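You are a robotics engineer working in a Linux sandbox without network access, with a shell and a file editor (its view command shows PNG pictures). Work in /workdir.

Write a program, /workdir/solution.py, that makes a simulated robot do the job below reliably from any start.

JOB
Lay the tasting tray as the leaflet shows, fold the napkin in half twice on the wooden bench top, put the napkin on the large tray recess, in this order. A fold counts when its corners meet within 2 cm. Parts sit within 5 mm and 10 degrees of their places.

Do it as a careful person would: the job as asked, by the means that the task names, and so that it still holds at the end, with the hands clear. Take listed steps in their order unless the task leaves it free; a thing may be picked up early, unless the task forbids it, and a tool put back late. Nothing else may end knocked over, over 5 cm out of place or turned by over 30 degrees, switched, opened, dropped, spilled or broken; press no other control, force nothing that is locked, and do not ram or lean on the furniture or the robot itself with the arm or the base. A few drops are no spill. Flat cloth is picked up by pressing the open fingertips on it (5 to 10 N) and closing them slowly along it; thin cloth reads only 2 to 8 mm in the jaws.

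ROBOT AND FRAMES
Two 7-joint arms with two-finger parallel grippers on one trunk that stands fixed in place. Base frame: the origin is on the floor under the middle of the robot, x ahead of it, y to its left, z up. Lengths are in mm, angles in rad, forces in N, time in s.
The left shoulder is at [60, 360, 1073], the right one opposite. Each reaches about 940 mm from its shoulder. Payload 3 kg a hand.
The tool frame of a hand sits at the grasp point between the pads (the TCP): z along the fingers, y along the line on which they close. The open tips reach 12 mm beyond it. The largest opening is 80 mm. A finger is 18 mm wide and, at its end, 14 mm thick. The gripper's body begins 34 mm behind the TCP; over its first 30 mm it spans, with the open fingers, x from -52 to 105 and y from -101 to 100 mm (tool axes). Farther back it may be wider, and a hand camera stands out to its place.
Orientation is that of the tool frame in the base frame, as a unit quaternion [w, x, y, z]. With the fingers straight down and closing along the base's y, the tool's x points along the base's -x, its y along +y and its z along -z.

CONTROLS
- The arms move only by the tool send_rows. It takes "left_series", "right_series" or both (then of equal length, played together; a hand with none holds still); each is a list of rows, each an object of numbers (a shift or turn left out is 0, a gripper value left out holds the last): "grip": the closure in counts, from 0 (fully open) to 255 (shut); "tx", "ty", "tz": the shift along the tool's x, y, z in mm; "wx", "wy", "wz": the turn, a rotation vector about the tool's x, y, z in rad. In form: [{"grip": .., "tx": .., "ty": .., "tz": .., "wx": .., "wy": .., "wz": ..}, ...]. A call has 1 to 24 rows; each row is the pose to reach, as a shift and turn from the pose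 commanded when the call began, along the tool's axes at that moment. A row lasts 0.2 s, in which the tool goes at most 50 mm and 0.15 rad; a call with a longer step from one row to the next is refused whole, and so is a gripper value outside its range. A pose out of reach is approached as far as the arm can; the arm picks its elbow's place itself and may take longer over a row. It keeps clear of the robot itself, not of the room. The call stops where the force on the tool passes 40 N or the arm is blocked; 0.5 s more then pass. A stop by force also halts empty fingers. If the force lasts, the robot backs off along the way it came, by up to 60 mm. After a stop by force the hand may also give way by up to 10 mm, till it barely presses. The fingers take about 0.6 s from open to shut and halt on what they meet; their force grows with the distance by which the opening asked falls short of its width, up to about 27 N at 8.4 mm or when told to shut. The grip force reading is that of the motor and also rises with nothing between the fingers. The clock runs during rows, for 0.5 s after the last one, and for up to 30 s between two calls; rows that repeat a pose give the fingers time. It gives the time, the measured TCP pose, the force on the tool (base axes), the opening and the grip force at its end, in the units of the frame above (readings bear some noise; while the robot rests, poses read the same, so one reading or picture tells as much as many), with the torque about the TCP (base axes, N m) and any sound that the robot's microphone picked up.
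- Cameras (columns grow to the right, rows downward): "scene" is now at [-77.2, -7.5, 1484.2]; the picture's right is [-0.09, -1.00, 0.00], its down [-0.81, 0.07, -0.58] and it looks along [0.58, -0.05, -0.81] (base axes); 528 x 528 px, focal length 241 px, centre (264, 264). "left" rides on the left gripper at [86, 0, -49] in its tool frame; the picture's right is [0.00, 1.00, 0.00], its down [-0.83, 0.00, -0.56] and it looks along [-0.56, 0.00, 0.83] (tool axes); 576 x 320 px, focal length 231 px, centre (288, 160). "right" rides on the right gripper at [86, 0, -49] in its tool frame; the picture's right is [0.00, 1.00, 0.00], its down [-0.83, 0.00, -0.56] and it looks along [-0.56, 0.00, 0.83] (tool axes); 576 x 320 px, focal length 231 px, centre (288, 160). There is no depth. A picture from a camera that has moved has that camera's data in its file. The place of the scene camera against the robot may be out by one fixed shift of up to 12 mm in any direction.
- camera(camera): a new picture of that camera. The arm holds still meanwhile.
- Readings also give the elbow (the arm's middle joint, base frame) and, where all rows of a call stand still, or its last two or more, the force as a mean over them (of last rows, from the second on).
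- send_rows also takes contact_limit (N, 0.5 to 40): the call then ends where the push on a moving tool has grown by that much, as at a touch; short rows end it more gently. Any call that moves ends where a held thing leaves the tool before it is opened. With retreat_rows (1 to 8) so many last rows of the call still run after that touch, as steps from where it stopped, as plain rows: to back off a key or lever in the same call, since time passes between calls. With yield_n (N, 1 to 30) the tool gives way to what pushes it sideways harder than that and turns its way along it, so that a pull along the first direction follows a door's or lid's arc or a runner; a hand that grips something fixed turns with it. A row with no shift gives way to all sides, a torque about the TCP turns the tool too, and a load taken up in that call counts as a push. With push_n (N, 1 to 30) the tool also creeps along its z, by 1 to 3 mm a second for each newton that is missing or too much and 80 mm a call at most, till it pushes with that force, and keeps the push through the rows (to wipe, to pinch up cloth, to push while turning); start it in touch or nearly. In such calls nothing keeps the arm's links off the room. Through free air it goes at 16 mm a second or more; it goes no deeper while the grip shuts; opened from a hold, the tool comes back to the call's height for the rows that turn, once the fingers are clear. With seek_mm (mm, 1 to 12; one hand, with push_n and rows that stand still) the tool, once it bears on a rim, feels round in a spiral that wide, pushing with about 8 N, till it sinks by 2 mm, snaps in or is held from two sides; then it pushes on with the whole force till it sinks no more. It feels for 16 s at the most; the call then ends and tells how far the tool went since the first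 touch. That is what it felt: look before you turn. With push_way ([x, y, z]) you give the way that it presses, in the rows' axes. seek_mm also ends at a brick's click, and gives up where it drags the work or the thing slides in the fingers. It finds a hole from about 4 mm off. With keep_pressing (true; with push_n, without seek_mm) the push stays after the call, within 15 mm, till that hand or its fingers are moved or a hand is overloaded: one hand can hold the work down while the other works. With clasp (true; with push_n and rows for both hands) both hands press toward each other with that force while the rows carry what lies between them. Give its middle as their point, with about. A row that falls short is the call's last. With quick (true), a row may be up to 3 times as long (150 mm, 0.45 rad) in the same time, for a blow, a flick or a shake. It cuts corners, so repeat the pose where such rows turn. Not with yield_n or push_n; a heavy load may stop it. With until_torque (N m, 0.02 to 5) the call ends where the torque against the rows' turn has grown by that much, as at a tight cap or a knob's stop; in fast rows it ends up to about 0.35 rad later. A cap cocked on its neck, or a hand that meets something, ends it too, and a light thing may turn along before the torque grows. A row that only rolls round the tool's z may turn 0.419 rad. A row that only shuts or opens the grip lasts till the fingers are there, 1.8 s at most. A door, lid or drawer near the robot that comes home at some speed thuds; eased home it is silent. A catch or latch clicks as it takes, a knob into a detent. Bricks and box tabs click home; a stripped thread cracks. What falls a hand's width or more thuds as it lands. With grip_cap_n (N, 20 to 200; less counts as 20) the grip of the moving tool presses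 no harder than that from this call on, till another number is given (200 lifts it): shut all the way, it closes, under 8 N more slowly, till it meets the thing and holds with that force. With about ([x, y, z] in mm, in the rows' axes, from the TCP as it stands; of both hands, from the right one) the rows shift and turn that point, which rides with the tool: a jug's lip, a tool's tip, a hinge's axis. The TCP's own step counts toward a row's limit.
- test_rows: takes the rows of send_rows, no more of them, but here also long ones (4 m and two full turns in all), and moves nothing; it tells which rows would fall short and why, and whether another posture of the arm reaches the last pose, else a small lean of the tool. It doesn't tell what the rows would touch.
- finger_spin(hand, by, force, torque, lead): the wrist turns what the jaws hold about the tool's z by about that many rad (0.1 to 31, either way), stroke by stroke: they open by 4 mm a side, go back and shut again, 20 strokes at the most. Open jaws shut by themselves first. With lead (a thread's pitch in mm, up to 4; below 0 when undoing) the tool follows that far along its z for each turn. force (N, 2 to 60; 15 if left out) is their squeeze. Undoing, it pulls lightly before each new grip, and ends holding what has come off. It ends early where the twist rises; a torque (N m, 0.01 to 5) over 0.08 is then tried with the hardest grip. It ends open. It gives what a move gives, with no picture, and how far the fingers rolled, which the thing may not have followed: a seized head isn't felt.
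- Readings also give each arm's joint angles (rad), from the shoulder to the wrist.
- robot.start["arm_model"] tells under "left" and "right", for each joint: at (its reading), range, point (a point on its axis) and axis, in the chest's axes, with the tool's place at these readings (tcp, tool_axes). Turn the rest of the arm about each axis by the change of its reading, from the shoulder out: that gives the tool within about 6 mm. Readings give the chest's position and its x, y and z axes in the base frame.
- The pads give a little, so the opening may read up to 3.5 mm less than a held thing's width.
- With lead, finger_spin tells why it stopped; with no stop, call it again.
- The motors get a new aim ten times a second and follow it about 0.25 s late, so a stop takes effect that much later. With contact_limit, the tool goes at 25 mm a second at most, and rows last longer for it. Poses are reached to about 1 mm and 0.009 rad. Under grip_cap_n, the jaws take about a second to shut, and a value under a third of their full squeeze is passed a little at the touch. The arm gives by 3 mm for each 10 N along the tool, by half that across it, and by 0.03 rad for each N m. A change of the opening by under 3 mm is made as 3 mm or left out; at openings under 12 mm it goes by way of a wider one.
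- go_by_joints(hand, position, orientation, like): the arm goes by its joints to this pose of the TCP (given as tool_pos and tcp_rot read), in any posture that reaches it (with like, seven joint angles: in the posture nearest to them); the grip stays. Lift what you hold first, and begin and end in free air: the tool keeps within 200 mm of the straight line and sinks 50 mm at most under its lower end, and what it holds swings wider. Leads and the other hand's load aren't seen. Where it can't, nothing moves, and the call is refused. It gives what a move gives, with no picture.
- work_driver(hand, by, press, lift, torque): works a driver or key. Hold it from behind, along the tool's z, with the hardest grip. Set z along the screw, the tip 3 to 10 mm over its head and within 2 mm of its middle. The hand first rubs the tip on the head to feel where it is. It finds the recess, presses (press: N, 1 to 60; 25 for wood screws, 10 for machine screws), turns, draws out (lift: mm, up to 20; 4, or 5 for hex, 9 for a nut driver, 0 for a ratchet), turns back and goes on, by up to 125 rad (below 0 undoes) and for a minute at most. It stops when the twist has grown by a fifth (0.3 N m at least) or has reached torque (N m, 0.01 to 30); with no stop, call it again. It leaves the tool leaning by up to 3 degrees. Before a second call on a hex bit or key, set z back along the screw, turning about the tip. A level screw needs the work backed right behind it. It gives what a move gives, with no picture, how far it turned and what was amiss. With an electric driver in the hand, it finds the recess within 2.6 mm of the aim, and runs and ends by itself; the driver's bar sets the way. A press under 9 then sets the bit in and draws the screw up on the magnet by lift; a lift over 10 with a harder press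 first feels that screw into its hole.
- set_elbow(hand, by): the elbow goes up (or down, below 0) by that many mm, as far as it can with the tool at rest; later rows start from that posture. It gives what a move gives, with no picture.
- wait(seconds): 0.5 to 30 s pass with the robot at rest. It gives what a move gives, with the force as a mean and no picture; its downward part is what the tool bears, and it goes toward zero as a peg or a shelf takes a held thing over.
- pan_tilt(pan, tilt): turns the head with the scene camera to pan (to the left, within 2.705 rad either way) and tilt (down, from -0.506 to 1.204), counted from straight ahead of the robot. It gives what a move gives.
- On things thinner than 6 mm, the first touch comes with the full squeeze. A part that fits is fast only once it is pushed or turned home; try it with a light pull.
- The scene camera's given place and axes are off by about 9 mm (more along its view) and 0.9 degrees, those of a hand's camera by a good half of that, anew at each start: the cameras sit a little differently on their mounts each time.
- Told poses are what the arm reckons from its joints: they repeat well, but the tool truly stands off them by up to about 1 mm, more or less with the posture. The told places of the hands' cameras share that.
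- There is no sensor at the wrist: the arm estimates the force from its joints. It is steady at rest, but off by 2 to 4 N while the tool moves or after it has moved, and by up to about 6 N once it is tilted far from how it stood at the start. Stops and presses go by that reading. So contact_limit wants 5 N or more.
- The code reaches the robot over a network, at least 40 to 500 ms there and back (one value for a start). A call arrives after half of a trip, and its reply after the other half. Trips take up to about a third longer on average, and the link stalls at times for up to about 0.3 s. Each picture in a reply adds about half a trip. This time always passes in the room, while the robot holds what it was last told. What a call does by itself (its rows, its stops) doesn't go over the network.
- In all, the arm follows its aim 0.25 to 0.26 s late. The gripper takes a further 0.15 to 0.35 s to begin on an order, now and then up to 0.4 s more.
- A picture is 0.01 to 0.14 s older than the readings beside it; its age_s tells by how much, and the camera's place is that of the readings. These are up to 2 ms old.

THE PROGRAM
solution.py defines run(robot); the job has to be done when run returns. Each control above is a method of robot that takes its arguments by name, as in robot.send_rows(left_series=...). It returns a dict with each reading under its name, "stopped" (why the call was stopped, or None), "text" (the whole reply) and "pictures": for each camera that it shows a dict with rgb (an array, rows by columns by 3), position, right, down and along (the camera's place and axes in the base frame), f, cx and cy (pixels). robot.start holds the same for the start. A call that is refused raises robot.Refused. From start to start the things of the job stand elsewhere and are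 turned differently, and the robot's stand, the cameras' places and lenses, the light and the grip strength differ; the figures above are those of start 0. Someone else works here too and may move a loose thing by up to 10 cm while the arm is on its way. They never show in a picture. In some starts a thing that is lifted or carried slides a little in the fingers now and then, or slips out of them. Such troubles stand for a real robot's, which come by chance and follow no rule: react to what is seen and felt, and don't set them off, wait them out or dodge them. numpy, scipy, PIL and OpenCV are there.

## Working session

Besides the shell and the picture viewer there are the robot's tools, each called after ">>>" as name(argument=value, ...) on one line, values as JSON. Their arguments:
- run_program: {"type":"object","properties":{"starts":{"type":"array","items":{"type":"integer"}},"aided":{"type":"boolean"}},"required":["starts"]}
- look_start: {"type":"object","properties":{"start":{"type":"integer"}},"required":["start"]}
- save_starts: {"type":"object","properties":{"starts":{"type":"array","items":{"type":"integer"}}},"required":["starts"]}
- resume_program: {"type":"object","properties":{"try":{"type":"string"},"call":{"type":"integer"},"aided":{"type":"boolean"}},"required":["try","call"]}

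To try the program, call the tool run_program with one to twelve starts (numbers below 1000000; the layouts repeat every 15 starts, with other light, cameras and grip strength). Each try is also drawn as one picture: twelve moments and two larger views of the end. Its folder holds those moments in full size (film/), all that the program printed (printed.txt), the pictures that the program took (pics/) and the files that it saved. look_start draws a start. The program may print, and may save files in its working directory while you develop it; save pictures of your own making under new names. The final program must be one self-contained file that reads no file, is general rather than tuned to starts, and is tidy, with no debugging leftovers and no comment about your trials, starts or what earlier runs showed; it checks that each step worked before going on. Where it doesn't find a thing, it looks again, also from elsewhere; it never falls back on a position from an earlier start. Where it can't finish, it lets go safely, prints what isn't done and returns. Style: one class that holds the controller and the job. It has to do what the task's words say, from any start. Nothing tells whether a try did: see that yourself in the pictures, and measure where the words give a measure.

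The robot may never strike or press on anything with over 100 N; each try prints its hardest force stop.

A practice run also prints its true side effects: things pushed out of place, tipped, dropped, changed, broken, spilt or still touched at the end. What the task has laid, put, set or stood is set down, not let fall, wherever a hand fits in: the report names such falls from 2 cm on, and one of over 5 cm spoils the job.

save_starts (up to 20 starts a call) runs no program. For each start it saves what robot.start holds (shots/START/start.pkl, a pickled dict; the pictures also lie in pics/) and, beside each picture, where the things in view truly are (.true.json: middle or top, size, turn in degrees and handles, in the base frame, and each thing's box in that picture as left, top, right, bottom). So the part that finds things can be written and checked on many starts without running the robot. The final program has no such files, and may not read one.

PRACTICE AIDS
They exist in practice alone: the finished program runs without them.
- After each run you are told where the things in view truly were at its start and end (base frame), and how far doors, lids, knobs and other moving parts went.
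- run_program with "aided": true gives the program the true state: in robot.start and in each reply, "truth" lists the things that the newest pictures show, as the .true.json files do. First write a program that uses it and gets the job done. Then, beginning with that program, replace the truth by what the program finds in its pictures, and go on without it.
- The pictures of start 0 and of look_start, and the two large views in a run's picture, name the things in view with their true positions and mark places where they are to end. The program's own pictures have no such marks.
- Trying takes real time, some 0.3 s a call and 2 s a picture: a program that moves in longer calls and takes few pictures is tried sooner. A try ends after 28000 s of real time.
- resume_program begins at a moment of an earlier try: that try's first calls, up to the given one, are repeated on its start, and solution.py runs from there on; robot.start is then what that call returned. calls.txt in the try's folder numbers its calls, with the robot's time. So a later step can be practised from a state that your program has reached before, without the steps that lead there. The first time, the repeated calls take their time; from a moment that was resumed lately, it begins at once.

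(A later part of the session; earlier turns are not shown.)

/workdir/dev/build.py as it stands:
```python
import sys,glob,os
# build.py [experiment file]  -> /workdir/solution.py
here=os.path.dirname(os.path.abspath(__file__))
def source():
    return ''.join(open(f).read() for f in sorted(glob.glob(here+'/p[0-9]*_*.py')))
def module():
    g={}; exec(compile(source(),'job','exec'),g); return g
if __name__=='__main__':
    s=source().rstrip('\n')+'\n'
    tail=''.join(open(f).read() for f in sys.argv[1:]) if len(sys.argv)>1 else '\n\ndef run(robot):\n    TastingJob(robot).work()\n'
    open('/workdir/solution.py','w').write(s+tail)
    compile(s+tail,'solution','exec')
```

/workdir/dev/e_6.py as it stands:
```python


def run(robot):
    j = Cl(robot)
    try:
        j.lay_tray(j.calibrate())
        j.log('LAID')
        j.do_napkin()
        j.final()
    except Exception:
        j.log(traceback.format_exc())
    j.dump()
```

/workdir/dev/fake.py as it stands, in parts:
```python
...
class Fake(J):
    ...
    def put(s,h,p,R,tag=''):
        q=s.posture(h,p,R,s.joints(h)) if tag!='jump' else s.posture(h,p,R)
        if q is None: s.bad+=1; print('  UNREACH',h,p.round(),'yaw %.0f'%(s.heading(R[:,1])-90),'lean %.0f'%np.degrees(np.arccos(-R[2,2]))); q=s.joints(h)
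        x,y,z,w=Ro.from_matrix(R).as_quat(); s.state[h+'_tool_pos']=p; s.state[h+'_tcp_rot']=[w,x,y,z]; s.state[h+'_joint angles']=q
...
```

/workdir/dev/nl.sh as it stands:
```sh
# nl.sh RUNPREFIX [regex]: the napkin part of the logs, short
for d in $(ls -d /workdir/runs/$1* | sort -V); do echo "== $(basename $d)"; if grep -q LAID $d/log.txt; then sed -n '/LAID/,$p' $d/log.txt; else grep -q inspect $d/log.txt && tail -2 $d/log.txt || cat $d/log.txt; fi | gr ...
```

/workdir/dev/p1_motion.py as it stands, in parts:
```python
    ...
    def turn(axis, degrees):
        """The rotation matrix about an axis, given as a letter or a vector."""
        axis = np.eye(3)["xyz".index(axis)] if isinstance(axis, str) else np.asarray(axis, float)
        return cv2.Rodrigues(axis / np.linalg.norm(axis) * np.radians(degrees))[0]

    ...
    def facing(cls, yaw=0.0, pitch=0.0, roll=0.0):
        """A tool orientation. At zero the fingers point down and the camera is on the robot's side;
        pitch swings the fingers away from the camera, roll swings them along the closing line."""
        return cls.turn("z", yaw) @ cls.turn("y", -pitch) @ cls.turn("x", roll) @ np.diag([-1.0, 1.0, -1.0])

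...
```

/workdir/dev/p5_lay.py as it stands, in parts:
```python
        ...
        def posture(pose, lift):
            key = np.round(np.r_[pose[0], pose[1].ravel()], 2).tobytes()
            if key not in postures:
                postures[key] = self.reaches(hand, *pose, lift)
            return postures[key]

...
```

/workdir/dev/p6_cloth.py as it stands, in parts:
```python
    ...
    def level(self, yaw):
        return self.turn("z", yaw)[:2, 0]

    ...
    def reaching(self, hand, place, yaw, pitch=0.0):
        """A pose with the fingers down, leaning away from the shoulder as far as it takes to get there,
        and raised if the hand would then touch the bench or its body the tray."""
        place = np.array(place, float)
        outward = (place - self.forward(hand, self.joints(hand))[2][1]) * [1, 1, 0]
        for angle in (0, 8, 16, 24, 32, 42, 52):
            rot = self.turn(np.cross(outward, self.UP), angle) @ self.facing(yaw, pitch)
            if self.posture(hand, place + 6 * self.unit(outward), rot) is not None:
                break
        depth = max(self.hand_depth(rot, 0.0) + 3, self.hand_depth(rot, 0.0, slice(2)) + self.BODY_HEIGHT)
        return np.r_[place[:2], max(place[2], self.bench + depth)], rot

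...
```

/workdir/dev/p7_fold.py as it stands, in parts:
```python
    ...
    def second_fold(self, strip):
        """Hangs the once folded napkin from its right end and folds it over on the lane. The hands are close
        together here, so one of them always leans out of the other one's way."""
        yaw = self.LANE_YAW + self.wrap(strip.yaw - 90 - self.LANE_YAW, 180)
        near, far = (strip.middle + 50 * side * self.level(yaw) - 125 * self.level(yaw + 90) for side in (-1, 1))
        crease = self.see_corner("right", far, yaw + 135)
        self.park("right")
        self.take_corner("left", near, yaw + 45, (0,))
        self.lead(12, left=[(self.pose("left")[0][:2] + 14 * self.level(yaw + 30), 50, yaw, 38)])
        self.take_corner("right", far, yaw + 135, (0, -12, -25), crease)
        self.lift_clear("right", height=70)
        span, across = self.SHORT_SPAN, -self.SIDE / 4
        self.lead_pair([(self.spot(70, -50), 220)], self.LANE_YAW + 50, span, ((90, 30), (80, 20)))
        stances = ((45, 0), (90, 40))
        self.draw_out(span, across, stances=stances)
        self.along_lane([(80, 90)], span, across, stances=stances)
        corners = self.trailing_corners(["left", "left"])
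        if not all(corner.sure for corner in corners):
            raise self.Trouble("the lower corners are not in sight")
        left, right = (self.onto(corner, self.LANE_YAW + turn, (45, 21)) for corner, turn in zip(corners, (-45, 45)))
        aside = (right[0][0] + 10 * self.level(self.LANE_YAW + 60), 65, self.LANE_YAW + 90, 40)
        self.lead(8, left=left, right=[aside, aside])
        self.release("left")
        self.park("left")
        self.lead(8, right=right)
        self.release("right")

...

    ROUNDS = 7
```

```bash
cd /workdir/dev; python3 - <<'E'
s=open('p6_cloth.py').read()
s=s.replace('''        for angle in (0, 8, 16, 24, 32, 42, 52):
            rot = self.turn(np.cross(outward, self.UP), angle) @ self.facing(yaw, pitch)
''','''        for angle in (0, 8, -8, 16, 24, 32, 42, 50):
            rot = self.turn(np.cross(outward, self.UP), angle) @ self.facing(yaw, pitch)
''')
open('p6_cloth.py','w').write(s)
s=open('p7_fold.py').read()
s=s.replace("14 * self.level(yaw + 30), 50, yaw, 38)","14 * self.level(yaw + 30), 55, yaw - 8, 35)")
s=s.replace("stances = ((45, 0), (90, 40))","stances = ((52, 6), (90, 42))").replace("self.LANE_YAW + 90, 40)","self.LANE_YAW + 90, 45)")
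open('p7_fold.py','w').write(s)
s=open('fake.py').read()
s=s.replace("if tag!='jump' else s.posture(h,p,R)\n","if tag!='jump' else None\n        if q is None: q=s.posture(h,p,R)\n")
open('fake.py','w').write(s)
E
python3 build.py e_log.py e_cloth.py e_6.py; time python3 fake.py 020_start0 020_start5 020_start7 2>&1 | cut -c1-150 | grep -v "right': (46" | sed -n '/fold2/,/lane/p' | head -70
```

```text
fold2
   near [ -9. 183.] {'right': (0, [700.0, 98.0, 802.0])}
   near [ -8. 181.] {'right': (0, [700.0, 98.0, 776.0])}
   near [ -9. 181.] {'right': (0, [700.0, 98.0, 746.0])}
   near [ -4. 181.] {'right': (0, [700.0, 98.0, 746.0])}
   near [ -9. 181.] {'right': (0, [700.0, 98.0, 810.0])}
   near [  1. 191.] {'left': (34, [680.0, 266.0, 960.0]), 'right': (20, [711.0, 149.0, 960.0])}
   near [  8. 214.] {'left': (24, [618.0, 306.0, 1060.0]), 'right': (42, [548.0, 206.0, 1060.0])}
   near [  8. 214.] {'left': (6, [737.0, 222.0, 972.0]), 'right': (42, [667.0, 122.0, 972.0])}
   near [  8. 214.] {'left': (6, [798.0, 180.0, 870.0]), 'right': (42, [728.0, 80.0, 870.0])}
   near [  8. 214.] {'left': (6, [724.0, 231.0, 830.0]), 'right': (42, [654.0, 131.0, 830.0])}
   near [  2. 197.] {'left': (4, [670.0, 272.0, 761.0]), 'right': (45, [606.0, 173.0, 810.0])}
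   near [  4. 197.] {'left': (0, [670.0, 272.0, 761.0])}
   near [ -0. 203.] {'left': (0, [670.0, 272.0, 811.0])}
carry
020_start5 lane [670.3 170.2]
fold2
   near [ -9. 183.] {'right': (0, [704.0, -21.0, 802.0])}
   near [ -8. 181.] {'right': (0, [704.0, -21.0, 776.0])}
   near [ -9. 179.] {'right': (0, [704.0, -21.0, 746.0])}
   near [ -4. 179.] {'right': (0, [704.0, -21.0, 746.0])}
   near [ -9. 181.] {'right': (0, [704.0, -21.0, 810.0])}
   near [  1. 191.] {'left': (34, [683.0, 148.0, 960.0]), 'right': (20, [715.0, 30.0, 960.0])}
   near [  8. 214.] {'left': (24, [621.0, 187.0, 1060.0]), 'right': (42, [551.0, 88.0, 1060.0])}
   near [  8. 214.] {'left': (6, [741.0, 104.0, 972.0]), 'right': (42, [671.0, 4.0, 972.0])}
   near [  7. 212.] {'left': (12, [802.0, 61.0, 870.0]), 'right': (42, [732.0, -39.0, 870.0])}
   near [  8. 214.] {'left': (6, [728.0, 113.0, 830.0]), 'right': (42, [658.0, 13.0, 830.0])}
   near [  2. 202.] {'left': (4, [673.0, 154.0, 761.0]), 'right': (45, [610.0, 55.0, 810.0])}
   near [  4. 202.] {'left': (0, [673.0, 154.0, 761.0])}
   near [ -0. 203.] {'left': (0, [673.0, 154.0, 811.0])}
carry
020_start7 lane [819.1 300.9]
real	0m12.176s
user	0m11.324s
sys	0m1.043s
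```

```bash
cd /workdir/dev; sed -i 's/ROUNDS = 7/ROUNDS = 6/' p7_fold.py; python3 build.py e_log.py e_cloth.py e_6.py
```

```text
(no output)
```

>>> run_program(starts=[0,2,3,5,7,9,12,14], aided=true)

```text
start 0: the program ran to its end; ended at 34 s after 21 calls; force stops 0; side effects: none; picture: runs/025_start0/film.png
truly, at the start (base frame, mm): tasting tray middle [801.0, -197.0, 747.0], turned -90.0 degrees; flavour card middle [612.0, 190.0, 773.0], turned -82.0 degrees; iced petit four middle [612.0, -121.0, 763.0], turned -117.0 degrees; iced petit four middle [702.0, 166.0, 758.0], turned -60.0 degrees; iced petit four middle [611.0, -215.0, 763.0], turned 45.0 degrees; iced petit four middle [672.0, 90.0, 761.0], turned -90.0 degrees; cake fork middle [572.0, -366.0, 746.0], turned 0.0 degrees; cake fork middle [639.0, -364.0, 746.0], turned 15.0 degrees; napkin middle [824.0, 244.0, 758.0], its own corners [[816.0, 341.0, 741.0], [766.0, 268.0, 741.0], [832.0, 112.0, 741.0], [938.0, 290.0, 741.0]], 35% lying open; wooden bench top top [874.0, 370.0, 740.0], turned -90.0 degrees; large tray recess top [802.0, -95.0, 749.0], turned -90.0 degrees; clothes peg middle [642.0, 395.0, 748.0], turned -10.0 degrees; sample plate middle [635.0, -83.0, 743.0], turned -90.0 degrees
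truly, at the end (base frame, mm): tasting tray middle [801.0, -197.0, 747.0], turned -90.0 degrees; flavour card middle [612.0, 190.0, 773.0], turned -82.0 degrees; iced petit four middle [612.0, -121.0, 763.0], turned -117.0 degrees; iced petit four middle [702.0, 166.0, 758.0], turned -60.0 degrees; iced petit four middle [611.0, -215.0, 763.0], turned 45.0 degrees; iced petit four middle [672.0, 90.0, 761.0], turned -90.0 degrees; cake fork middle [572.0, -366.0, 746.0], turned 0.0 degrees; cake fork middle [639.0, -364.0, 746.0], turned 15.0 degrees; napkin middle [824.0, 244.0, 758.0], its own corners [[816.0, 341.0, 741.0], [766.0, 268.0, 741.0], [832.0, 112.0, 741.0], [938.0, 290.0, 741.0]], 35% lying open; large tray recess top [802.0, -95.0, 749.0], turned -90.0 degrees; clothes peg middle [642.0, 395.0, 748.0], turned -10.0 degrees; sample plate middle [635.0, -83.0, 743.0], turned -90.0 degrees

start 2: the program ran to its end; ended at 42 s after 21 calls; force stops 0; side effects: none; picture: runs/025_start2/film.png
truly, at the start (base frame, mm): tasting tray middle [805.0, -197.0, 747.0], turned -92.0 degrees; flavour card middle [628.0, 268.0, 773.0], turned -88.0 degrees; iced petit four middle [627.0, 34.0, 763.0], turned 53.0 degrees; iced petit four middle [581.0, -43.0, 762.0], turned 166.0 degrees; iced petit four middle [648.0, -64.0, 763.0], turned -3.0 degrees; iced petit four middle [713.0, 152.0, 757.0], turned 164.0 degrees; cake fork middle [584.0, -343.0, 746.0], turned -7.0 degrees; cake fork middle [638.0, -362.0, 746.0], turned 2.0 degrees; napkin middle [815.0, 249.0, 760.0], its own corners [[804.0, 341.0, 742.0], [786.0, 246.0, 741.0], [837.0, 108.0, 741.0], [889.0, 300.0, 741.0]], 25% lying open; wooden bench top top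 [874.0, 370.0, 740.0], turned -90.0 degrees; large tray recess top [809.0, -95.0, 749.0], turned -92.0 degrees; clothes peg middle [642.0, 395.0, 748.0], turned -10.0 degrees; sample plate middle [626.0, -105.0, 743.0], turned -92.0 degrees
truly, at the end (base frame, mm): tasting tray middle [805.0, -197.0, 747.0], turned -92.0 degrees; flavour card middle [628.0, 268.0, 773.0], turned -88.0 degrees; iced petit four middle [627.0, 34.0, 763.0], turned 53.0 degrees; iced petit four middle [581.0, -43.0, 762.0], turned 166.0 degrees; iced petit four middle [648.0, -64.0, 763.0], turned -3.0 degrees; iced petit four middle [713.0, 152.0, 757.0], turned 164.0 degrees; cake fork middle [584.0, -343.0, 746.0], turned -7.0 degrees; cake fork middle [638.0, -362.0, 746.0], turned 2.0 degrees; napkin middle [815.0, 249.0, 760.0], its own corners [[804.0, 341.0, 742.0], [786.0, 246.0, 741.0], [837.0, 108.0, 741.0], [889.0, 300.0, 741.0]], 25% lying open; wooden bench top top [874.0, 370.0, 740.0], turned -90.0 degrees; large tray recess top [809.0, -95.0, 749.0], turned -92.0 degrees; clothes peg middle [642.0, 395.0, 748.0], turned -10.0 degrees; sample plate middle [626.0, -105.0, 743.0], turned -92.0 degrees

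start 3: the program ran to its end; ended at 33 s after 21 calls; force stops 0; side effects: none; picture: runs/025_start3/film.png
truly, at the start (base frame, mm): tasting tray middle [815.0, -215.0, 747.0], turned -92.0 degrees; flavour card middle [618.0, 234.0, 773.0], turned -113.0 degrees; iced petit four middle [654.0, 51.0, 763.0], turned 81.0 degrees; iced petit four middle [741.0, 73.0, 758.0], turned 92.0 degrees; iced petit four middle [649.0, -227.0, 763.0], turned -15.0 degrees; iced petit four middle [580.0, -169.0, 761.0], turned -64.0 degrees; cake fork middle [615.0, -368.0, 746.0], turned 1.0 degrees; cake fork middle [648.0, -345.0, 746.0], turned 0.0 degrees; napkin middle [816.0, 236.0, 756.0], its own corners [[796.0, 327.0, 741.0], [765.0, 253.0, 741.0], [818.0, 109.0, 741.0], [924.0, 284.0, 741.0]], 36% lying open; wooden bench top top [874.0, 370.0, 740.0], turned -90.0 degrees; large tray recess top [818.0, -113.0, 749.0], turned -92.0 degrees; sample plate middle [634.0, -102.0, 743.0], turned -94.0 degrees; clothes peg middle [642.0, 395.0, 748.0], turned -10.0 degrees
truly, at the end (base frame, mm): tasting tray middle [815.0, -215.0, 747.0], turned -92.0 degrees; flavour card middle [618.0, 234.0, 773.0], turned -113.0 degrees; iced petit four middle [654.0, 51.0, 763.0], turned 81.0 degrees; iced petit four middle [741.0, 73.0, 758.0], turned 92.0 degrees; iced petit four middle [649.0, -227.0, 763.0], turned -15.0 degrees; iced petit four middle [580.0, -169.0, 761.0], turned -64.0 degrees; cake fork middle [615.0, -368.0, 746.0], turned 1.0 degrees; cake fork middle [648.0, -345.0, 746.0], turned 0.0 degrees; napkin middle [816.0, 236.0, 756.0], its own corners [[796.0, 327.0, 741.0], [765.0, 253.0, 741.0], [818.0, 109.0, 741.0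], [924.0, 284.0, 741.0]], 36% lying open; wooden bench top top [874.0, 370.0, 740.0], turned -90.0 degrees; large tray recess top [818.0, -113.0, 749.0], turned -92.0 degrees; clothes peg middle [642.0, 395.0, 748.0], turned -10.0 degrees; sample plate middle [634.0, -102.0, 743.0], turned -94.0 degrees

start 5: the program ran to its end; ended at 33 s after 21 calls; force stops 0; side effects: none; picture: runs/025_start5/film.png
truly, at the start (base frame, mm): tasting tray middle [815.0, -287.0, 747.0], turned -87.0 degrees; flavour card middle [618.0, 69.0, 773.0], turned -102.0 degrees; iced petit four middle [654.0, -252.0, 763.0], turned 78.0 degrees; iced petit four middle [626.0, -328.0, 764.0], turned -173.0 degrees; iced petit four middle [673.0, 92.0, 757.0], turned 168.0 degrees; iced petit four middle [585.0, -136.0, 762.0], turned -9.0 degrees; cake fork middle [563.0, -325.0, 746.0], turned 177.0 degrees; cake fork middle [659.0, -440.0, 746.0], turned 4.0 degrees; napkin middle [812.0, 108.0, 758.0], its own corners [[796.0, 202.0, 742.0], [768.0, 112.0, 741.0], [843.0, -27.0, 741.0], [853.0, 147.0, 745.0]], 27% lying open; wooden bench top top [874.0, 270.0, 740.0], turned -90.0 degrees; large tray recess top [811.0, -185.0, 749.0], turned -87.0 degrees; clothes peg middle [642.0, 295.0, 748.0], turned -10.0 degrees
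truly, at the end (base frame, mm): tasting tray middle [815.0, -287.0, 747.0], turned -87.0 degrees; flavour card middle [618.0, 69.0, 773.0], turned -102.0 degrees; iced petit four middle [654.0, -252.0, 763.0], turned 78.0 degrees; iced petit four middle [626.0, -328.0, 764.0], turned -173.0 degrees; iced petit four middle [673.0, 92.0, 757.0], turned 168.0 degrees; iced petit four middle [585.0, -136.0, 762.0], turned -9.0 degrees; cake fork middle [563.0, -325.0, 746.0], turned 177.0 degrees; cake fork middle [659.0, -440.0, 746.0], turned 4.0 degrees; napkin middle [812.0, 108.0, 758.0], its own corners [[796.0, 202.0, 742.0], [768.0, 112.0, 741.0], [843.0, -27.0, 741.0], [853.0, 147.0, 745.0]], 27% lying open; wooden bench top top [874.0, 270.0, 740.0], turned -90.0 degrees; large tray recess top [811.0, -185.0, 749.0], turned -87.0 degrees; clothes peg middle [642.0, 295.0, 748.0], turned -10.0 degrees; sample plate middle [627.0, -195.0, 743.0], turned -90.0 degrees

start 7: the program ran to its end; ended at 44 s after 29 calls; force stops 0; side effects: none; picture: runs/025_start7/film.png
truly, at the start (base frame, mm): tasting tray middle [794.0, -167.0, 747.0], turned -90.0 degrees; flavour card middle [689.0, 221.0, 773.0], turned -78.0 degrees; iced petit four middle [616.0, -33.0, 763.0], turned -145.0 degrees; iced petit four middle [582.0, 67.0, 762.0], turned -64.0 degrees; iced petit four middle [627.0, -160.0, 763.0], turned -86.0 degrees; iced petit four middle [726.0, 131.0, 757.0], turned -85.0 degrees; cake fork middle [601.0, -288.0, 746.0], turned 2.0 degrees; cake fork middle [645.0, -303.0, 746.0], turned -1.0 degrees; napkin middle [820.0, 261.0, 756.0], its own corners [[786.0, 373.0, 741.0], [776.0, 286.0, 741.0], [840.0, 144.0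, 741.0], [935.0, 329.0, 741.0]], 37% lying open; wooden bench top top [874.0, 420.0, 740.0], turned -90.0 degrees; large tray recess top [794.0, -65.0, 749.0], turned -90.0 degrees; sample plate middle [626.0, -45.0, 743.0], turned -89.0 degrees; clothes peg middle [642.0, 445.0, 748.0], turned -10.0 degrees
truly, at the end (base frame, mm): tasting tray middle [794.0, -167.0, 747.0], turned -90.0 degrees; flavour card middle [689.0, 221.0, 773.0], turned -78.0 degrees; iced petit four middle [616.0, -33.0, 763.0], turned -145.0 degrees; iced petit four middle [582.0, 67.0, 762.0], turned -64.0 degrees; iced petit four middle [627.0, -160.0, 763.0], turned -86.0 degrees; iced petit four middle [726.0, 131.0, 757.0], turned -85.0 degrees; cake fork middle [601.0, -288.0, 746.0], turned 2.0 degrees; cake fork middle [645.0, -303.0, 746.0], turned -1.0 degrees; napkin middle [820.0, 261.0, 756.0], its own corners [[786.0, 373.0, 741.0], [776.0, 286.0, 741.0], [840.0, 144.0, 741.0], [935.0, 329.0, 741.0]], 37% lying open; wooden bench top top [874.0, 420.0, 740.0], turned -90.0 degrees; large tray recess top [794.0, -65.0, 749.0], turned -90.0 degrees; clothes peg middle [642.0, 445.0, 748.0], turned -10.0 degrees; sample plate middle [626.0, -45.0, 743.0], turned -89.0 degrees; leaflet middle [1024.0, -72.0, 873.0], turned -91.0 degrees

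start 9: the program ran to its end; ended at 38 s after 21 calls; force stops 0; side effects: none; picture: runs/025_start9/film.png
truly, at the start (base frame, mm): tasting tray middle [803.0, -187.0, 747.0], turned -92.0 degrees; flavour card middle [727.0, 143.0, 773.0], turned -85.0 degrees; iced petit four middle [596.0, -117.0, 763.0], turned 27.0 degrees; iced petit four middle [669.0, 237.0, 758.0], turned -175.0 degrees; iced petit four middle [581.0, -205.0, 762.0], turned -153.0 degrees; iced petit four middle [602.0, 48.0, 763.0], turned 1.0 degrees; cake fork middle [600.0, -354.0, 746.0], turned -8.0 degrees; cake fork middle [650.0, -329.0, 746.0], turned -11.0 degrees; napkin middle [813.0, 230.0, 757.0], its own corners [[798.0, 333.0, 741.0], [767.0, 249.0, 741.0], [836.0, 89.0, 741.0], [922.0, 303.0, 741.0]], 35% lying open; wooden bench top top [874.0, 370.0, 740.0], turned -90.0 degrees; large tray recess top [806.0, -85.0, 749.0], turned -92.0 degrees; sample plate middle [627.0, -83.0, 743.0], turned -90.0 degrees; clothes peg middle [642.0, 395.0, 748.0], turned -10.0 degrees
truly, at the end (base frame, mm): tasting tray middle [803.0, -187.0, 747.0], turned -92.0 degrees; flavour card middle [727.0, 143.0, 773.0], turned -85.0 degrees; iced petit four middle [596.0, -117.0, 763.0], turned 27.0 degrees; iced petit four middle [669.0, 237.0, 758.0], turned -175.0 degrees; iced petit four middle [581.0, -205.0, 762.0], turned -153.0 degrees; iced petit four middle [602.0, 48.0, 763.0], turned 1.0 degrees; cake fork middle [600.0, -354.0, 746.0], turned -8.0 degrees; cake fork middle [650.0, -329.0, 746.0], turned -11.0 degrees; napkin middle [813.0, 230.0, 757.0], its own corners [[798.0, 333.0, 741.0], [767.0, 249.0, 741.0], [836.0, 89.0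, 741.0], [922.0, 303.0, 741.0]], 35% lying open; large tray recess top [806.0, -85.0, 749.0], turned -92.0 degrees; clothes peg middle [642.0, 395.0, 748.0], turned -10.0 degrees; sample plate middle [627.0, -83.0, 743.0], turned -90.0 degrees

start 12: the program ran to its end; ended at 31 s after 21 calls; force stops 0; side effects: none; picture: runs/025_start12/film.png
truly, at the start (base frame, mm): tasting tray middle [814.0, -221.0, 747.0], turned -87.0 degrees; flavour card middle [586.0, 122.0, 773.0], turned -93.0 degrees; iced petit four middle [596.0, -189.0, 763.0], turned 151.0 degrees; iced petit four middle [615.0, -117.0, 764.0], turned 109.0 degrees; iced petit four middle [638.0, -263.0, 763.0], turned -178.0 degrees; iced petit four middle [677.0, 72.0, 757.0], turned -145.0 degrees; cake fork middle [611.0, -384.0, 746.0], turned -3.0 degrees; cake fork middle [663.0, -387.0, 746.0], turned 3.0 degrees; napkin middle [821.0, 174.0, 753.0], its own corners [[807.0, 261.0, 742.0], [799.0, 169.0, 741.0], [850.0, 37.0, 741.0], [897.0, 237.0, 741.0]], 29% lying open; wooden bench top top [874.0, 320.0, 740.0], turned -90.0 degrees; large tray recess top [809.0, -119.0, 749.0], turned -87.0 degrees; clothes peg middle [642.0, 345.0, 748.0], turned -10.0 degrees; sample plate middle [613.0, -147.0, 743.0], turned -88.0 degrees
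truly, at the end (base frame, mm): tasting tray middle [814.0, -221.0, 747.0], turned -87.0 degrees; flavour card middle [586.0, 122.0, 773.0], turned -93.0 degrees; iced petit four middle [596.0, -189.0, 763.0], turned 151.0 degrees; iced petit four middle [615.0, -117.0, 764.0], turned 109.0 degrees; iced petit four middle [638.0, -263.0, 763.0], turned -178.0 degrees; iced petit four middle [677.0, 72.0, 757.0], turned -145.0 degrees; cake fork middle [611.0, -384.0, 746.0], turned -3.0 degrees; cake fork middle [663.0, -387.0, 746.0], turned 3.0 degrees; napkin middle [821.0, 174.0, 753.0], its own corners [[807.0, 261.0, 742.0], [799.0, 169.0, 741.0], [850.0, 37.0, 741.0], [897.0, 237.0, 741.0]], 29% lying open; wooden bench top top [874.0, 320.0, 740.0], turned -90.0 degrees; large tray recess top [809.0, -119.0, 749.0], turned -87.0 degrees; clothes peg middle [642.0, 345.0, 748.0], turned -10.0 degrees; sample plate middle [613.0, -147.0, 743.0], turned -88.0 degrees

start 14: the program ran to its end; ended at 34 s after 21 calls; force stops 0; side effects: none; picture: runs/025_start14/film.png
truly, at the start (base frame, mm): tasting tray middle [822.0, -214.0, 747.0], turned -91.0 degrees; flavour card middle [611.0, 154.0, 773.0], turned -65.0 degrees; iced petit four middle [639.0, -12.0, 763.0], turned 83.0 degrees; iced petit four middle [681.0, 148.0, 758.0], turned -133.0 degrees; iced petit four middle [632.0, -202.0, 763.0], turned -91.0 degrees; iced petit four middle [627.0, -99.0, 763.0], turned -96.0 degrees; cake fork middle [665.0, -389.0, 746.0], turned 13.0 degrees; cake fork middle [602.0, -406.0, 746.0], turned -169.0 degrees; napkin middle [806.0, 206.0, 757.0], its own corners [[786.0, 296.0, 742.0], [765.0, 223.0, 741.0], [828.0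, 71.0, 741.0], [899.0, 263.0, 741.0]], 31% lying open; wooden bench top top [874.0, 320.0, 740.0], turned -90.0 degrees; large tray recess top [824.0, -112.0, 749.0], turned -91.0 degrees; sample plate middle [624.0, -137.0, 743.0], turned -94.0 degrees; clothes peg middle [642.0, 345.0, 748.0], turned -10.0 degrees
truly, at the end (base frame, mm): tasting tray middle [822.0, -214.0, 747.0], turned -91.0 degrees; flavour card middle [611.0, 154.0, 773.0], turned -65.0 degrees; iced petit four middle [639.0, -12.0, 763.0], turned 83.0 degrees; iced petit four middle [681.0, 148.0, 758.0], turned -133.0 degrees; iced petit four middle [632.0, -202.0, 763.0], turned -91.0 degrees; iced petit four middle [627.0, -99.0, 763.0], turned -96.0 degrees; cake fork middle [665.0, -389.0, 746.0], turned 13.0 degrees; cake fork middle [602.0, -406.0, 746.0], turned -169.0 degrees; napkin middle [806.0, 206.0, 757.0], its own corners [[786.0, 296.0, 742.0], [765.0, 223.0, 741.0], [828.0, 71.0, 741.0], [899.0, 263.0, 741.0]], 31% lying open; wooden bench top top [874.0, 320.0, 740.0], turned -90.0 degrees; large tray recess top [824.0, -112.0, 749.0], turned -91.0 degrees; clothes peg middle [642.0, 345.0, 748.0], turned -10.0 degrees; sample plate middle [624.0, -137.0, 743.0], turned -94.0 degrees
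```

```bash
cd /workdir/dev; bash nl.sh 025 "STEP|NOTE|MARK|Trouble|Error|SHORT|STOP" 170
```

```text
== 025_start0
TypeError: unsupported operand type(s) for +: 'types.SimpleNamespace' and 'str'
== 025_start2
TypeError: unsupported operand type(s) for +: 'types.SimpleNamespace' and 'str'
== 025_start3
TypeError: unsupported operand type(s) for +: 'types.SimpleNamespace' and 'str'
== 025_start5
TypeError: unsupported operand type(s) for +: 'types.SimpleNamespace' and 'str'
== 025_start7
TypeError: unsupported operand type(s) for +: 'types.SimpleNamespace' and 'str'
== 025_start9
TypeError: unsupported operand type(s) for +: 'types.SimpleNamespace' and 'str'
== 025_start12
TypeError: unsupported operand type(s) for +: 'types.SimpleNamespace' and 'str'
== 025_start14
TypeError: unsupported operand type(s) for +: 'types.SimpleNamespace' and 'str'
```

```bash
cd /workdir/dev; ls; cat p*.py e_log.py e_cloth.py | grep -oh "^    def [a-z_A-Z0-9]*" | sort | uniq -d; wc -l p*.py e_log.py e_cloth.py e_6.py
```

```text
base0.py
build.py
cal.pkl
data.py
dd.py
e_1.py
e_2.py
e_3.py
e_4.py
e_5.py
e_6.py
e_7.py
e_8.py
e_9.py
e_cloth.py
e_collect.py
e_lay.py
e_log.py
fake.py
hh.py
lg.sh
mr.py
nl.sh
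ns.py
old_p6.txt
old_p7.txt
p0_head.py
p1_motion.py
p2_vision.py
p3_tray.py
p4_parts.py
p5_lay.py
p6_cloth.py
p7_fold.py
rb.py
seq.py
show.py
sv.py
t_card.py
t_choc.py
t_col.py
t_heap.py
t_hold.py
t_hold2.py
t_hold3.py
t_ik.py
t_lane.py
t_like.py
t_pad.py
t_parts.py
t_route.py
t_shape.py
t_track.py
t_tray.py
t_tray2.py
tl.py
z.py
zz.py
    def call
    def carry
    def carry_napkin
    def farthest_corner
    def find_lane
    def first_fold
    def follow
    def holds
    def inspect
    def is_folded
    def lay_open
    def lowest_point
    def measure_seated
    def pick
    def pinch
    def put_down
    def route
    def search_for
    def second_fold
    def set_gap
    def shoot
    def take_two_corners
    38 p0_head.py
   204 p1_motion.py
    98 p2_vision.py
   114 p3_tray.py
   286 p4_parts.py
   583 p5_lay.py
   207 p6_cloth.py
   272 p7_fold.py
    73 e_log.py
    68 e_cloth.py
    12 e_6.py
  1955 total
```

```bash
cd /workdir/dev; cat p6_cloth.py
```

```text
    # ------------------------------------------------------------------ seeing the napkin

    def napkin_outline(self, view, height=2.0):
        """The napkin's outline on the bench, counter-clockwise at every millimetre, and which of its points
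        are truly its rim rather than the picture's; or None."""
        low = np.array([480.0, self.tray[1] - 100])
        pixels = self.project(view, self.grid(low, low + [560, 900], 1.0, self.bench + height))
        seen = self.sample(view.clear, pixels) > 0.99
        cloth = (self.sample(self.likeness(view, "napkin"), pixels) > 0.5) & seen
        cloth = cv2.morphologyEx(cloth.astype(np.uint8), cv2.MORPH_OPEN, np.ones((3, 3), np.uint8))
        cloth = cv2.morphologyEx(cloth, cv2.MORPH_CLOSE, np.ones((5, 5), np.uint8))
        contours = cv2.findContours(cloth, cv2.RETR_EXTERNAL, cv2.CHAIN_APPROX_NONE)[0]
        contour = max(contours, key=cv2.contourArea, default=None)
        if contour is None or cv2.contourArea(contour) < 1500:
            return None
        cells = ndimage.gaussian_filter1d(contour[:, 0, ::-1].astype(float), 1.5, axis=0, mode="wrap")
        run = np.r_[0, np.cumsum(np.linalg.norm(np.diff(cells, axis=0), axis=1))]
        cells = np.stack([np.interp(np.arange(run[-1]), run, column) for column in cells.T], -1)
        inner = ndimage.binary_erosion(seen, iterations=4)
        return Record(points=low + cells, sure=inner[tuple(np.round(cells).astype(int).T)],
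                      area=cv2.contourArea(contour))

    def corner_at(self, outline, index, legs=(10, 45)):
        """The corner at an outline's point: its tip, the way into the cloth, its opening angle, and whether
        it is clean, that is square, sharp and in full view."""
        point = outline.points[index]
        sides = [np.take(outline.points, index + side * np.arange(*legs), 0, mode="wrap") for side in (-1, 1)]
        ways = self.unit([side[len(side) // 2:].mean(0) - side[:len(side) // 2].mean(0) for side in sides])
        opening = (self.heading(ways[0]) - self.heading(ways[1])) % 360
        inward = self.level(self.heading(ways[1]) + opening / 2)
        tip, blunt = point, np.inf
        if 40 < opening < 140:
            meeting = sides[0].mean(0) + ways[0] * np.linalg.solve(ways.T, sides[1].mean(0) - sides[0].mean(0))[0]
            blunt = np.linalg.norm(outline.points - meeting, axis=1).min()
            tip = meeting if blunt < 6 else point
        sure = bool(np.take(outline.sure, index + np.arange(-25, 26), mode="wrap").all())
        return Record(tip=tip, inward=inward, opening=opening, index=index, sure=sure, blunt=blunt,
                      clean=sure and blunt < 6 and 68 < opening < 112)

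    def farthest_corner(self, outline, way):
        return self.corner_at(outline, int(np.argmax(outline.points @ np.asarray(way, float)[:2])))

    def corners(self, outline):
        """All corners that stand out from an outline."""
        ahead, behind = (np.roll(outline.points, shift, 0) - outline.points for shift in (-22, 22))
        sharpness = np.where(ahead[:, 0] * behind[:, 1] > ahead[:, 1] * behind[:, 0],
                             np.linalg.norm(ahead + behind, axis=1), 0)
        peaks = (sharpness == ndimage.maximum_filter1d(sharpness, 35, mode="wrap")) & (sharpness > 16)
        return [self.corner_at(outline, int(index)) for index in np.flatnonzero(peaks)]

    def crookedness(self, outline, first, last):
        """How far a stretch of an outline strays from the straight line between its ends."""
        points = np.take(outline.points, np.arange(min(first, last), max(first, last) + 1), 0, mode="wrap")
        return float(np.abs((points - points[0]) @ self.level(self.heading(points[-1] - points[0]) + 90)).max())

    def rectangle(self, outline):
        """The rectangle round an outline: its middle, its short and long side, the heading of the long one,
        and the share of it that is cloth."""
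        middle, sides, angle = cv2.minAreaRect(outline.points.astype(np.float32))
        return Record(middle=np.array(middle), short=min(sides), long=max(sides), fill=outline.area / np.prod(sides),
                      yaw=angle + 90 * (sides[1] > sides[0]))

    def lowest_point(self):
        """The lowest point of the napkin that hangs from the left hand. The right hand looks at it from low
        beside it, so that nothing on the bench is behind it."""
        self.set_gap("right", 80)
        for _ in range(3):
            top = self.pose("left")[0]
            view = self.look_at("right", self.over_bench(top, 75), 320, 85, 46, (0, -6, -12))
            if view is None:
                break
            sideways = np.cross(self.unit((top - view.place) * [1, 1, 0]), self.UP)
            across, heights = np.meshgrid(np.arange(-130, 131, 2.0), np.arange(view.place[2] - 35, top[2] - 140, 2.0))
            points = np.r_[top[:2], 0] + across[..., None] * sideways + heights[..., None] * self.UP
            cloth = self.sample(self.likeness(view, "napkin") * view.clear, self.project(view, points)) > 0.4
            labels, count = ndimage.label(ndimage.binary_opening(cloth, iterations=2))
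            sizes = np.bincount(labels.ravel())[1:]
            if count and sizes.max() > 120:
                cells = points[labels == 1 + np.argmax(sizes)]
                return cells[cells[:, 2] < cells[:, 2].min() + 5].mean(0) - 4 * self.UP
            self.lead(25, left=[(top, top[2] - self.bench - 80, self.yaw_of("left"))])
        raise self.Trouble("the napkin is not seen to hang from the fingers")

    # ------------------------------------------------------------------ handling cloth

    BODY_HEIGHT = 19.0
    PINCH_DEPTH = 18.0

    def level(self, yaw):
        return self.turn("z", yaw)[:2, 0]

    def over_bench(self, point, height):
        return np.r_[point[:2], self.bench + height]

    def reaching(self, hand, place, yaw, pitch=0.0):
        """A pose with the fingers down, leaning away from the shoulder as far as it takes to get there,
        and raised if the hand would then touch the bench or its body the tray."""
        place = np.array(place, float)
        outward = (place - self.forward(hand, self.joints(hand))[2][1]) * [1, 1, 0]
        for angle in (0, 8, -8, 16, 24, 32, 42, 50):
            rot = self.turn(np.cross(outward, self.UP), angle) @ self.facing(yaw, pitch)
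            if self.posture(hand, place + 6 * self.unit(outward), rot) is not None:
                break
        depth = max(self.hand_depth(rot, 0.0) + 3, self.hand_depth(rot, 0.0, slice(2)) + self.BODY_HEIGHT)
        return np.r_[place[:2], max(place[2], self.bench + depth)], rot

    def pinching_pose(self, hand, point, yaws, gap):
        """The first pose within reach that has both fingertips on the bench around a point, or None."""
        for pitch, yaw in itertools.product((0, 7, -7, 14, -14, -22, -30, -35), yaws):
            rot = self.facing(yaw, pitch)
            place = self.over_bench(point, self.hand_depth(rot, gap, slice(2, None))) - rot[:, 2] * [8, 8, 0]
            if all(self.posture(hand, place + shift, rot) is not None for shift in ([3, 0, -6], [0, 0, 60])):
                return place, rot
        return None

    def has_cloth(self, hand):
        return 0.6 < self.gap(hand) < 16

    def pinch(self, hand, point, yaws, gap):
        """Presses the open fingertips on the cloth, closes them slowly and tells whether they hold it."""
        pose = self.pinching_pose(hand, point, yaws, gap)
        if pose is None:
            raise self.Trouble("the place for a pinch is out of reach")
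        place, rot = pose
        self.set_gap(hand, gap)
        if not (self.travel(hand, place + 50 * self.UP, rot) and self.line(hand, place + 24 * self.UP, rot, step=12)):
            raise self.Trouble("a hand was stopped on its way to the napkin")
        self.line(hand, place - 6 * self.UP, rot, step=1.6, contact_limit=6)
        rows = [{}, {}] + [{"grip": self.counts(g)} for g in np.linspace(gap, 0, int(gap / 6) + 1)]
        self.call("send_rows", **{hand + "_series": rows}, push_n=7)
        if not self.has_cloth(hand):
            self.release(hand)
        return self.has_cloth(hand)

    def pinch_rim(self, hand, corner, turns=(0, 180), deeper=0.0):
        """Pinches up a ridge that runs from a point of the outline into the cloth."""
        return self.pinch(hand, corner.tip + (self.PINCH_DEPTH + deeper) * corner.inward,
                          self.heading(corner.inward) + np.array(turns), 44)

    def take_corner(self, hand, near, yaw, turns=(0, 180), corner=None):
        """Pinches the corner that points towards a hand that faces this way, and returns it."""
        for deeper in (0, 3, 8):
            corner = corner or self.see_corner(hand, near, yaw)
            if self.pinch_rim(hand, corner, turns, deeper):
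                return corner
            near, corner = corner.tip + 25 * corner.inward, None
        raise self.Trouble("the pinch at a corner caught nothing")

    def release(self, *hands, gap=30.0):
        self.call("send_rows", **{hand + "_series": [{"grip": self.counts(max(g, self.gap(hand)))}
                                                     for g in np.linspace(10, gap, 4)] for hand in hands})
        self.follow({hand: [(self.pose(hand)[0] + 50 * self.UP, self.pose(hand)[1])] for hand in hands}, step=12)

    def yaw_of(self, hand):
        """The hand's yaw, counted on through the range that its wrist turns through."""
        middle = -50 if hand == "left" else 50
        return middle + self.wrap(self.heading(self.pose(hand)[1][:, 1]) - 90 - middle)

    def lead(self, step=18.0, **paths):
        """Takes hands that hold cloth through stations (point, height, yaw and, if wanted, pitch),
        and sees that they still hold it."""
        done = self.follow({hand: [self.reaching(hand, self.over_bench(point, height), *turns)
                                   for point, height, *turns in path] for hand, path in paths.items()}, step=step)
        if not all(self.has_cloth(hand) for hand in paths):
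            raise self.Trouble("the napkin slipped out of the fingers")
        if not done:
            raise self.Trouble("a hand that held the napkin was stopped")

    def lead_pair(self, stations, heading, span, stances=((45, 0), (45, 0)), step=18.0):
        """Takes both hands abreast through stations (middle, height). On the way to the first one they swing round
        to this heading and span, and each to its stance: how far it is turned inward, and its pitch."""
        (left, left_rot), (right, right_rot) = (self.pose(hand) for hand in self.HANDS)
        last = np.r_[(left + right)[:2] / 2, np.linalg.norm((left - right)[:2]), left[2] - self.bench, right[2] - self.bench,
                     self.wrap(self.heading(left - right) - 90), self.yaw_of("left"), self.yaw_of("right"),
                     np.degrees(np.arcsin([-left_rot[2, 0], -right_rot[2, 0]]))]
        (left_splay, left_pitch), (right_splay, right_pitch) = stances
        paths = {hand: [] for hand in self.HANDS}
        for middle, height in stations:
            goal = np.r_[middle, span, height, height, heading, heading - left_splay, heading + right_splay,
                         left_pitch, right_pitch]
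            for values in np.linspace(last, goal, 2 + int(np.abs(goal - last)[5:8].max() / 20))[1:]:
                for index, hand in enumerate(self.HANDS):
                    point = values[:2] + (0.5 - index) * values[2] * self.level(values[5] + 90)
                    paths[hand].append((point, *values[[3 + index, 6 + index, 8 + index]]))
            last = goal
        self.lead(step, **paths)

    def lift_clear(self, *hands, height=60.0):
        """Takes hands that have pinched cloth straight up from the bench."""
        places = {hand: self.pose(hand)[0] for hand in hands}
        self.follow({hand: [(self.over_bench(place, max(height, place[2] - self.bench)), self.pose(hand)[1])]
                     for hand, place in places.items()}, step=12)

    def see_corner(self, hand, near, yaw):
        """A close look at the corner that points towards a hand that faces this way."""
        self.set_gap(hand, 80)
        for _ in range(2):
            view = self.look_at(hand, self.over_bench(near, 0), 230, yaw, -15, (0, 10, 20, 30, 40))
            outline = view and self.napkin_outline(view)
            if not outline:
                break
            corner = self.farthest_corner(outline, -self.level(yaw))
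            if corner.sure:
                return corner
            near = corner.tip
        raise self.Trouble("the napkin's corner is not where it was laid")
```

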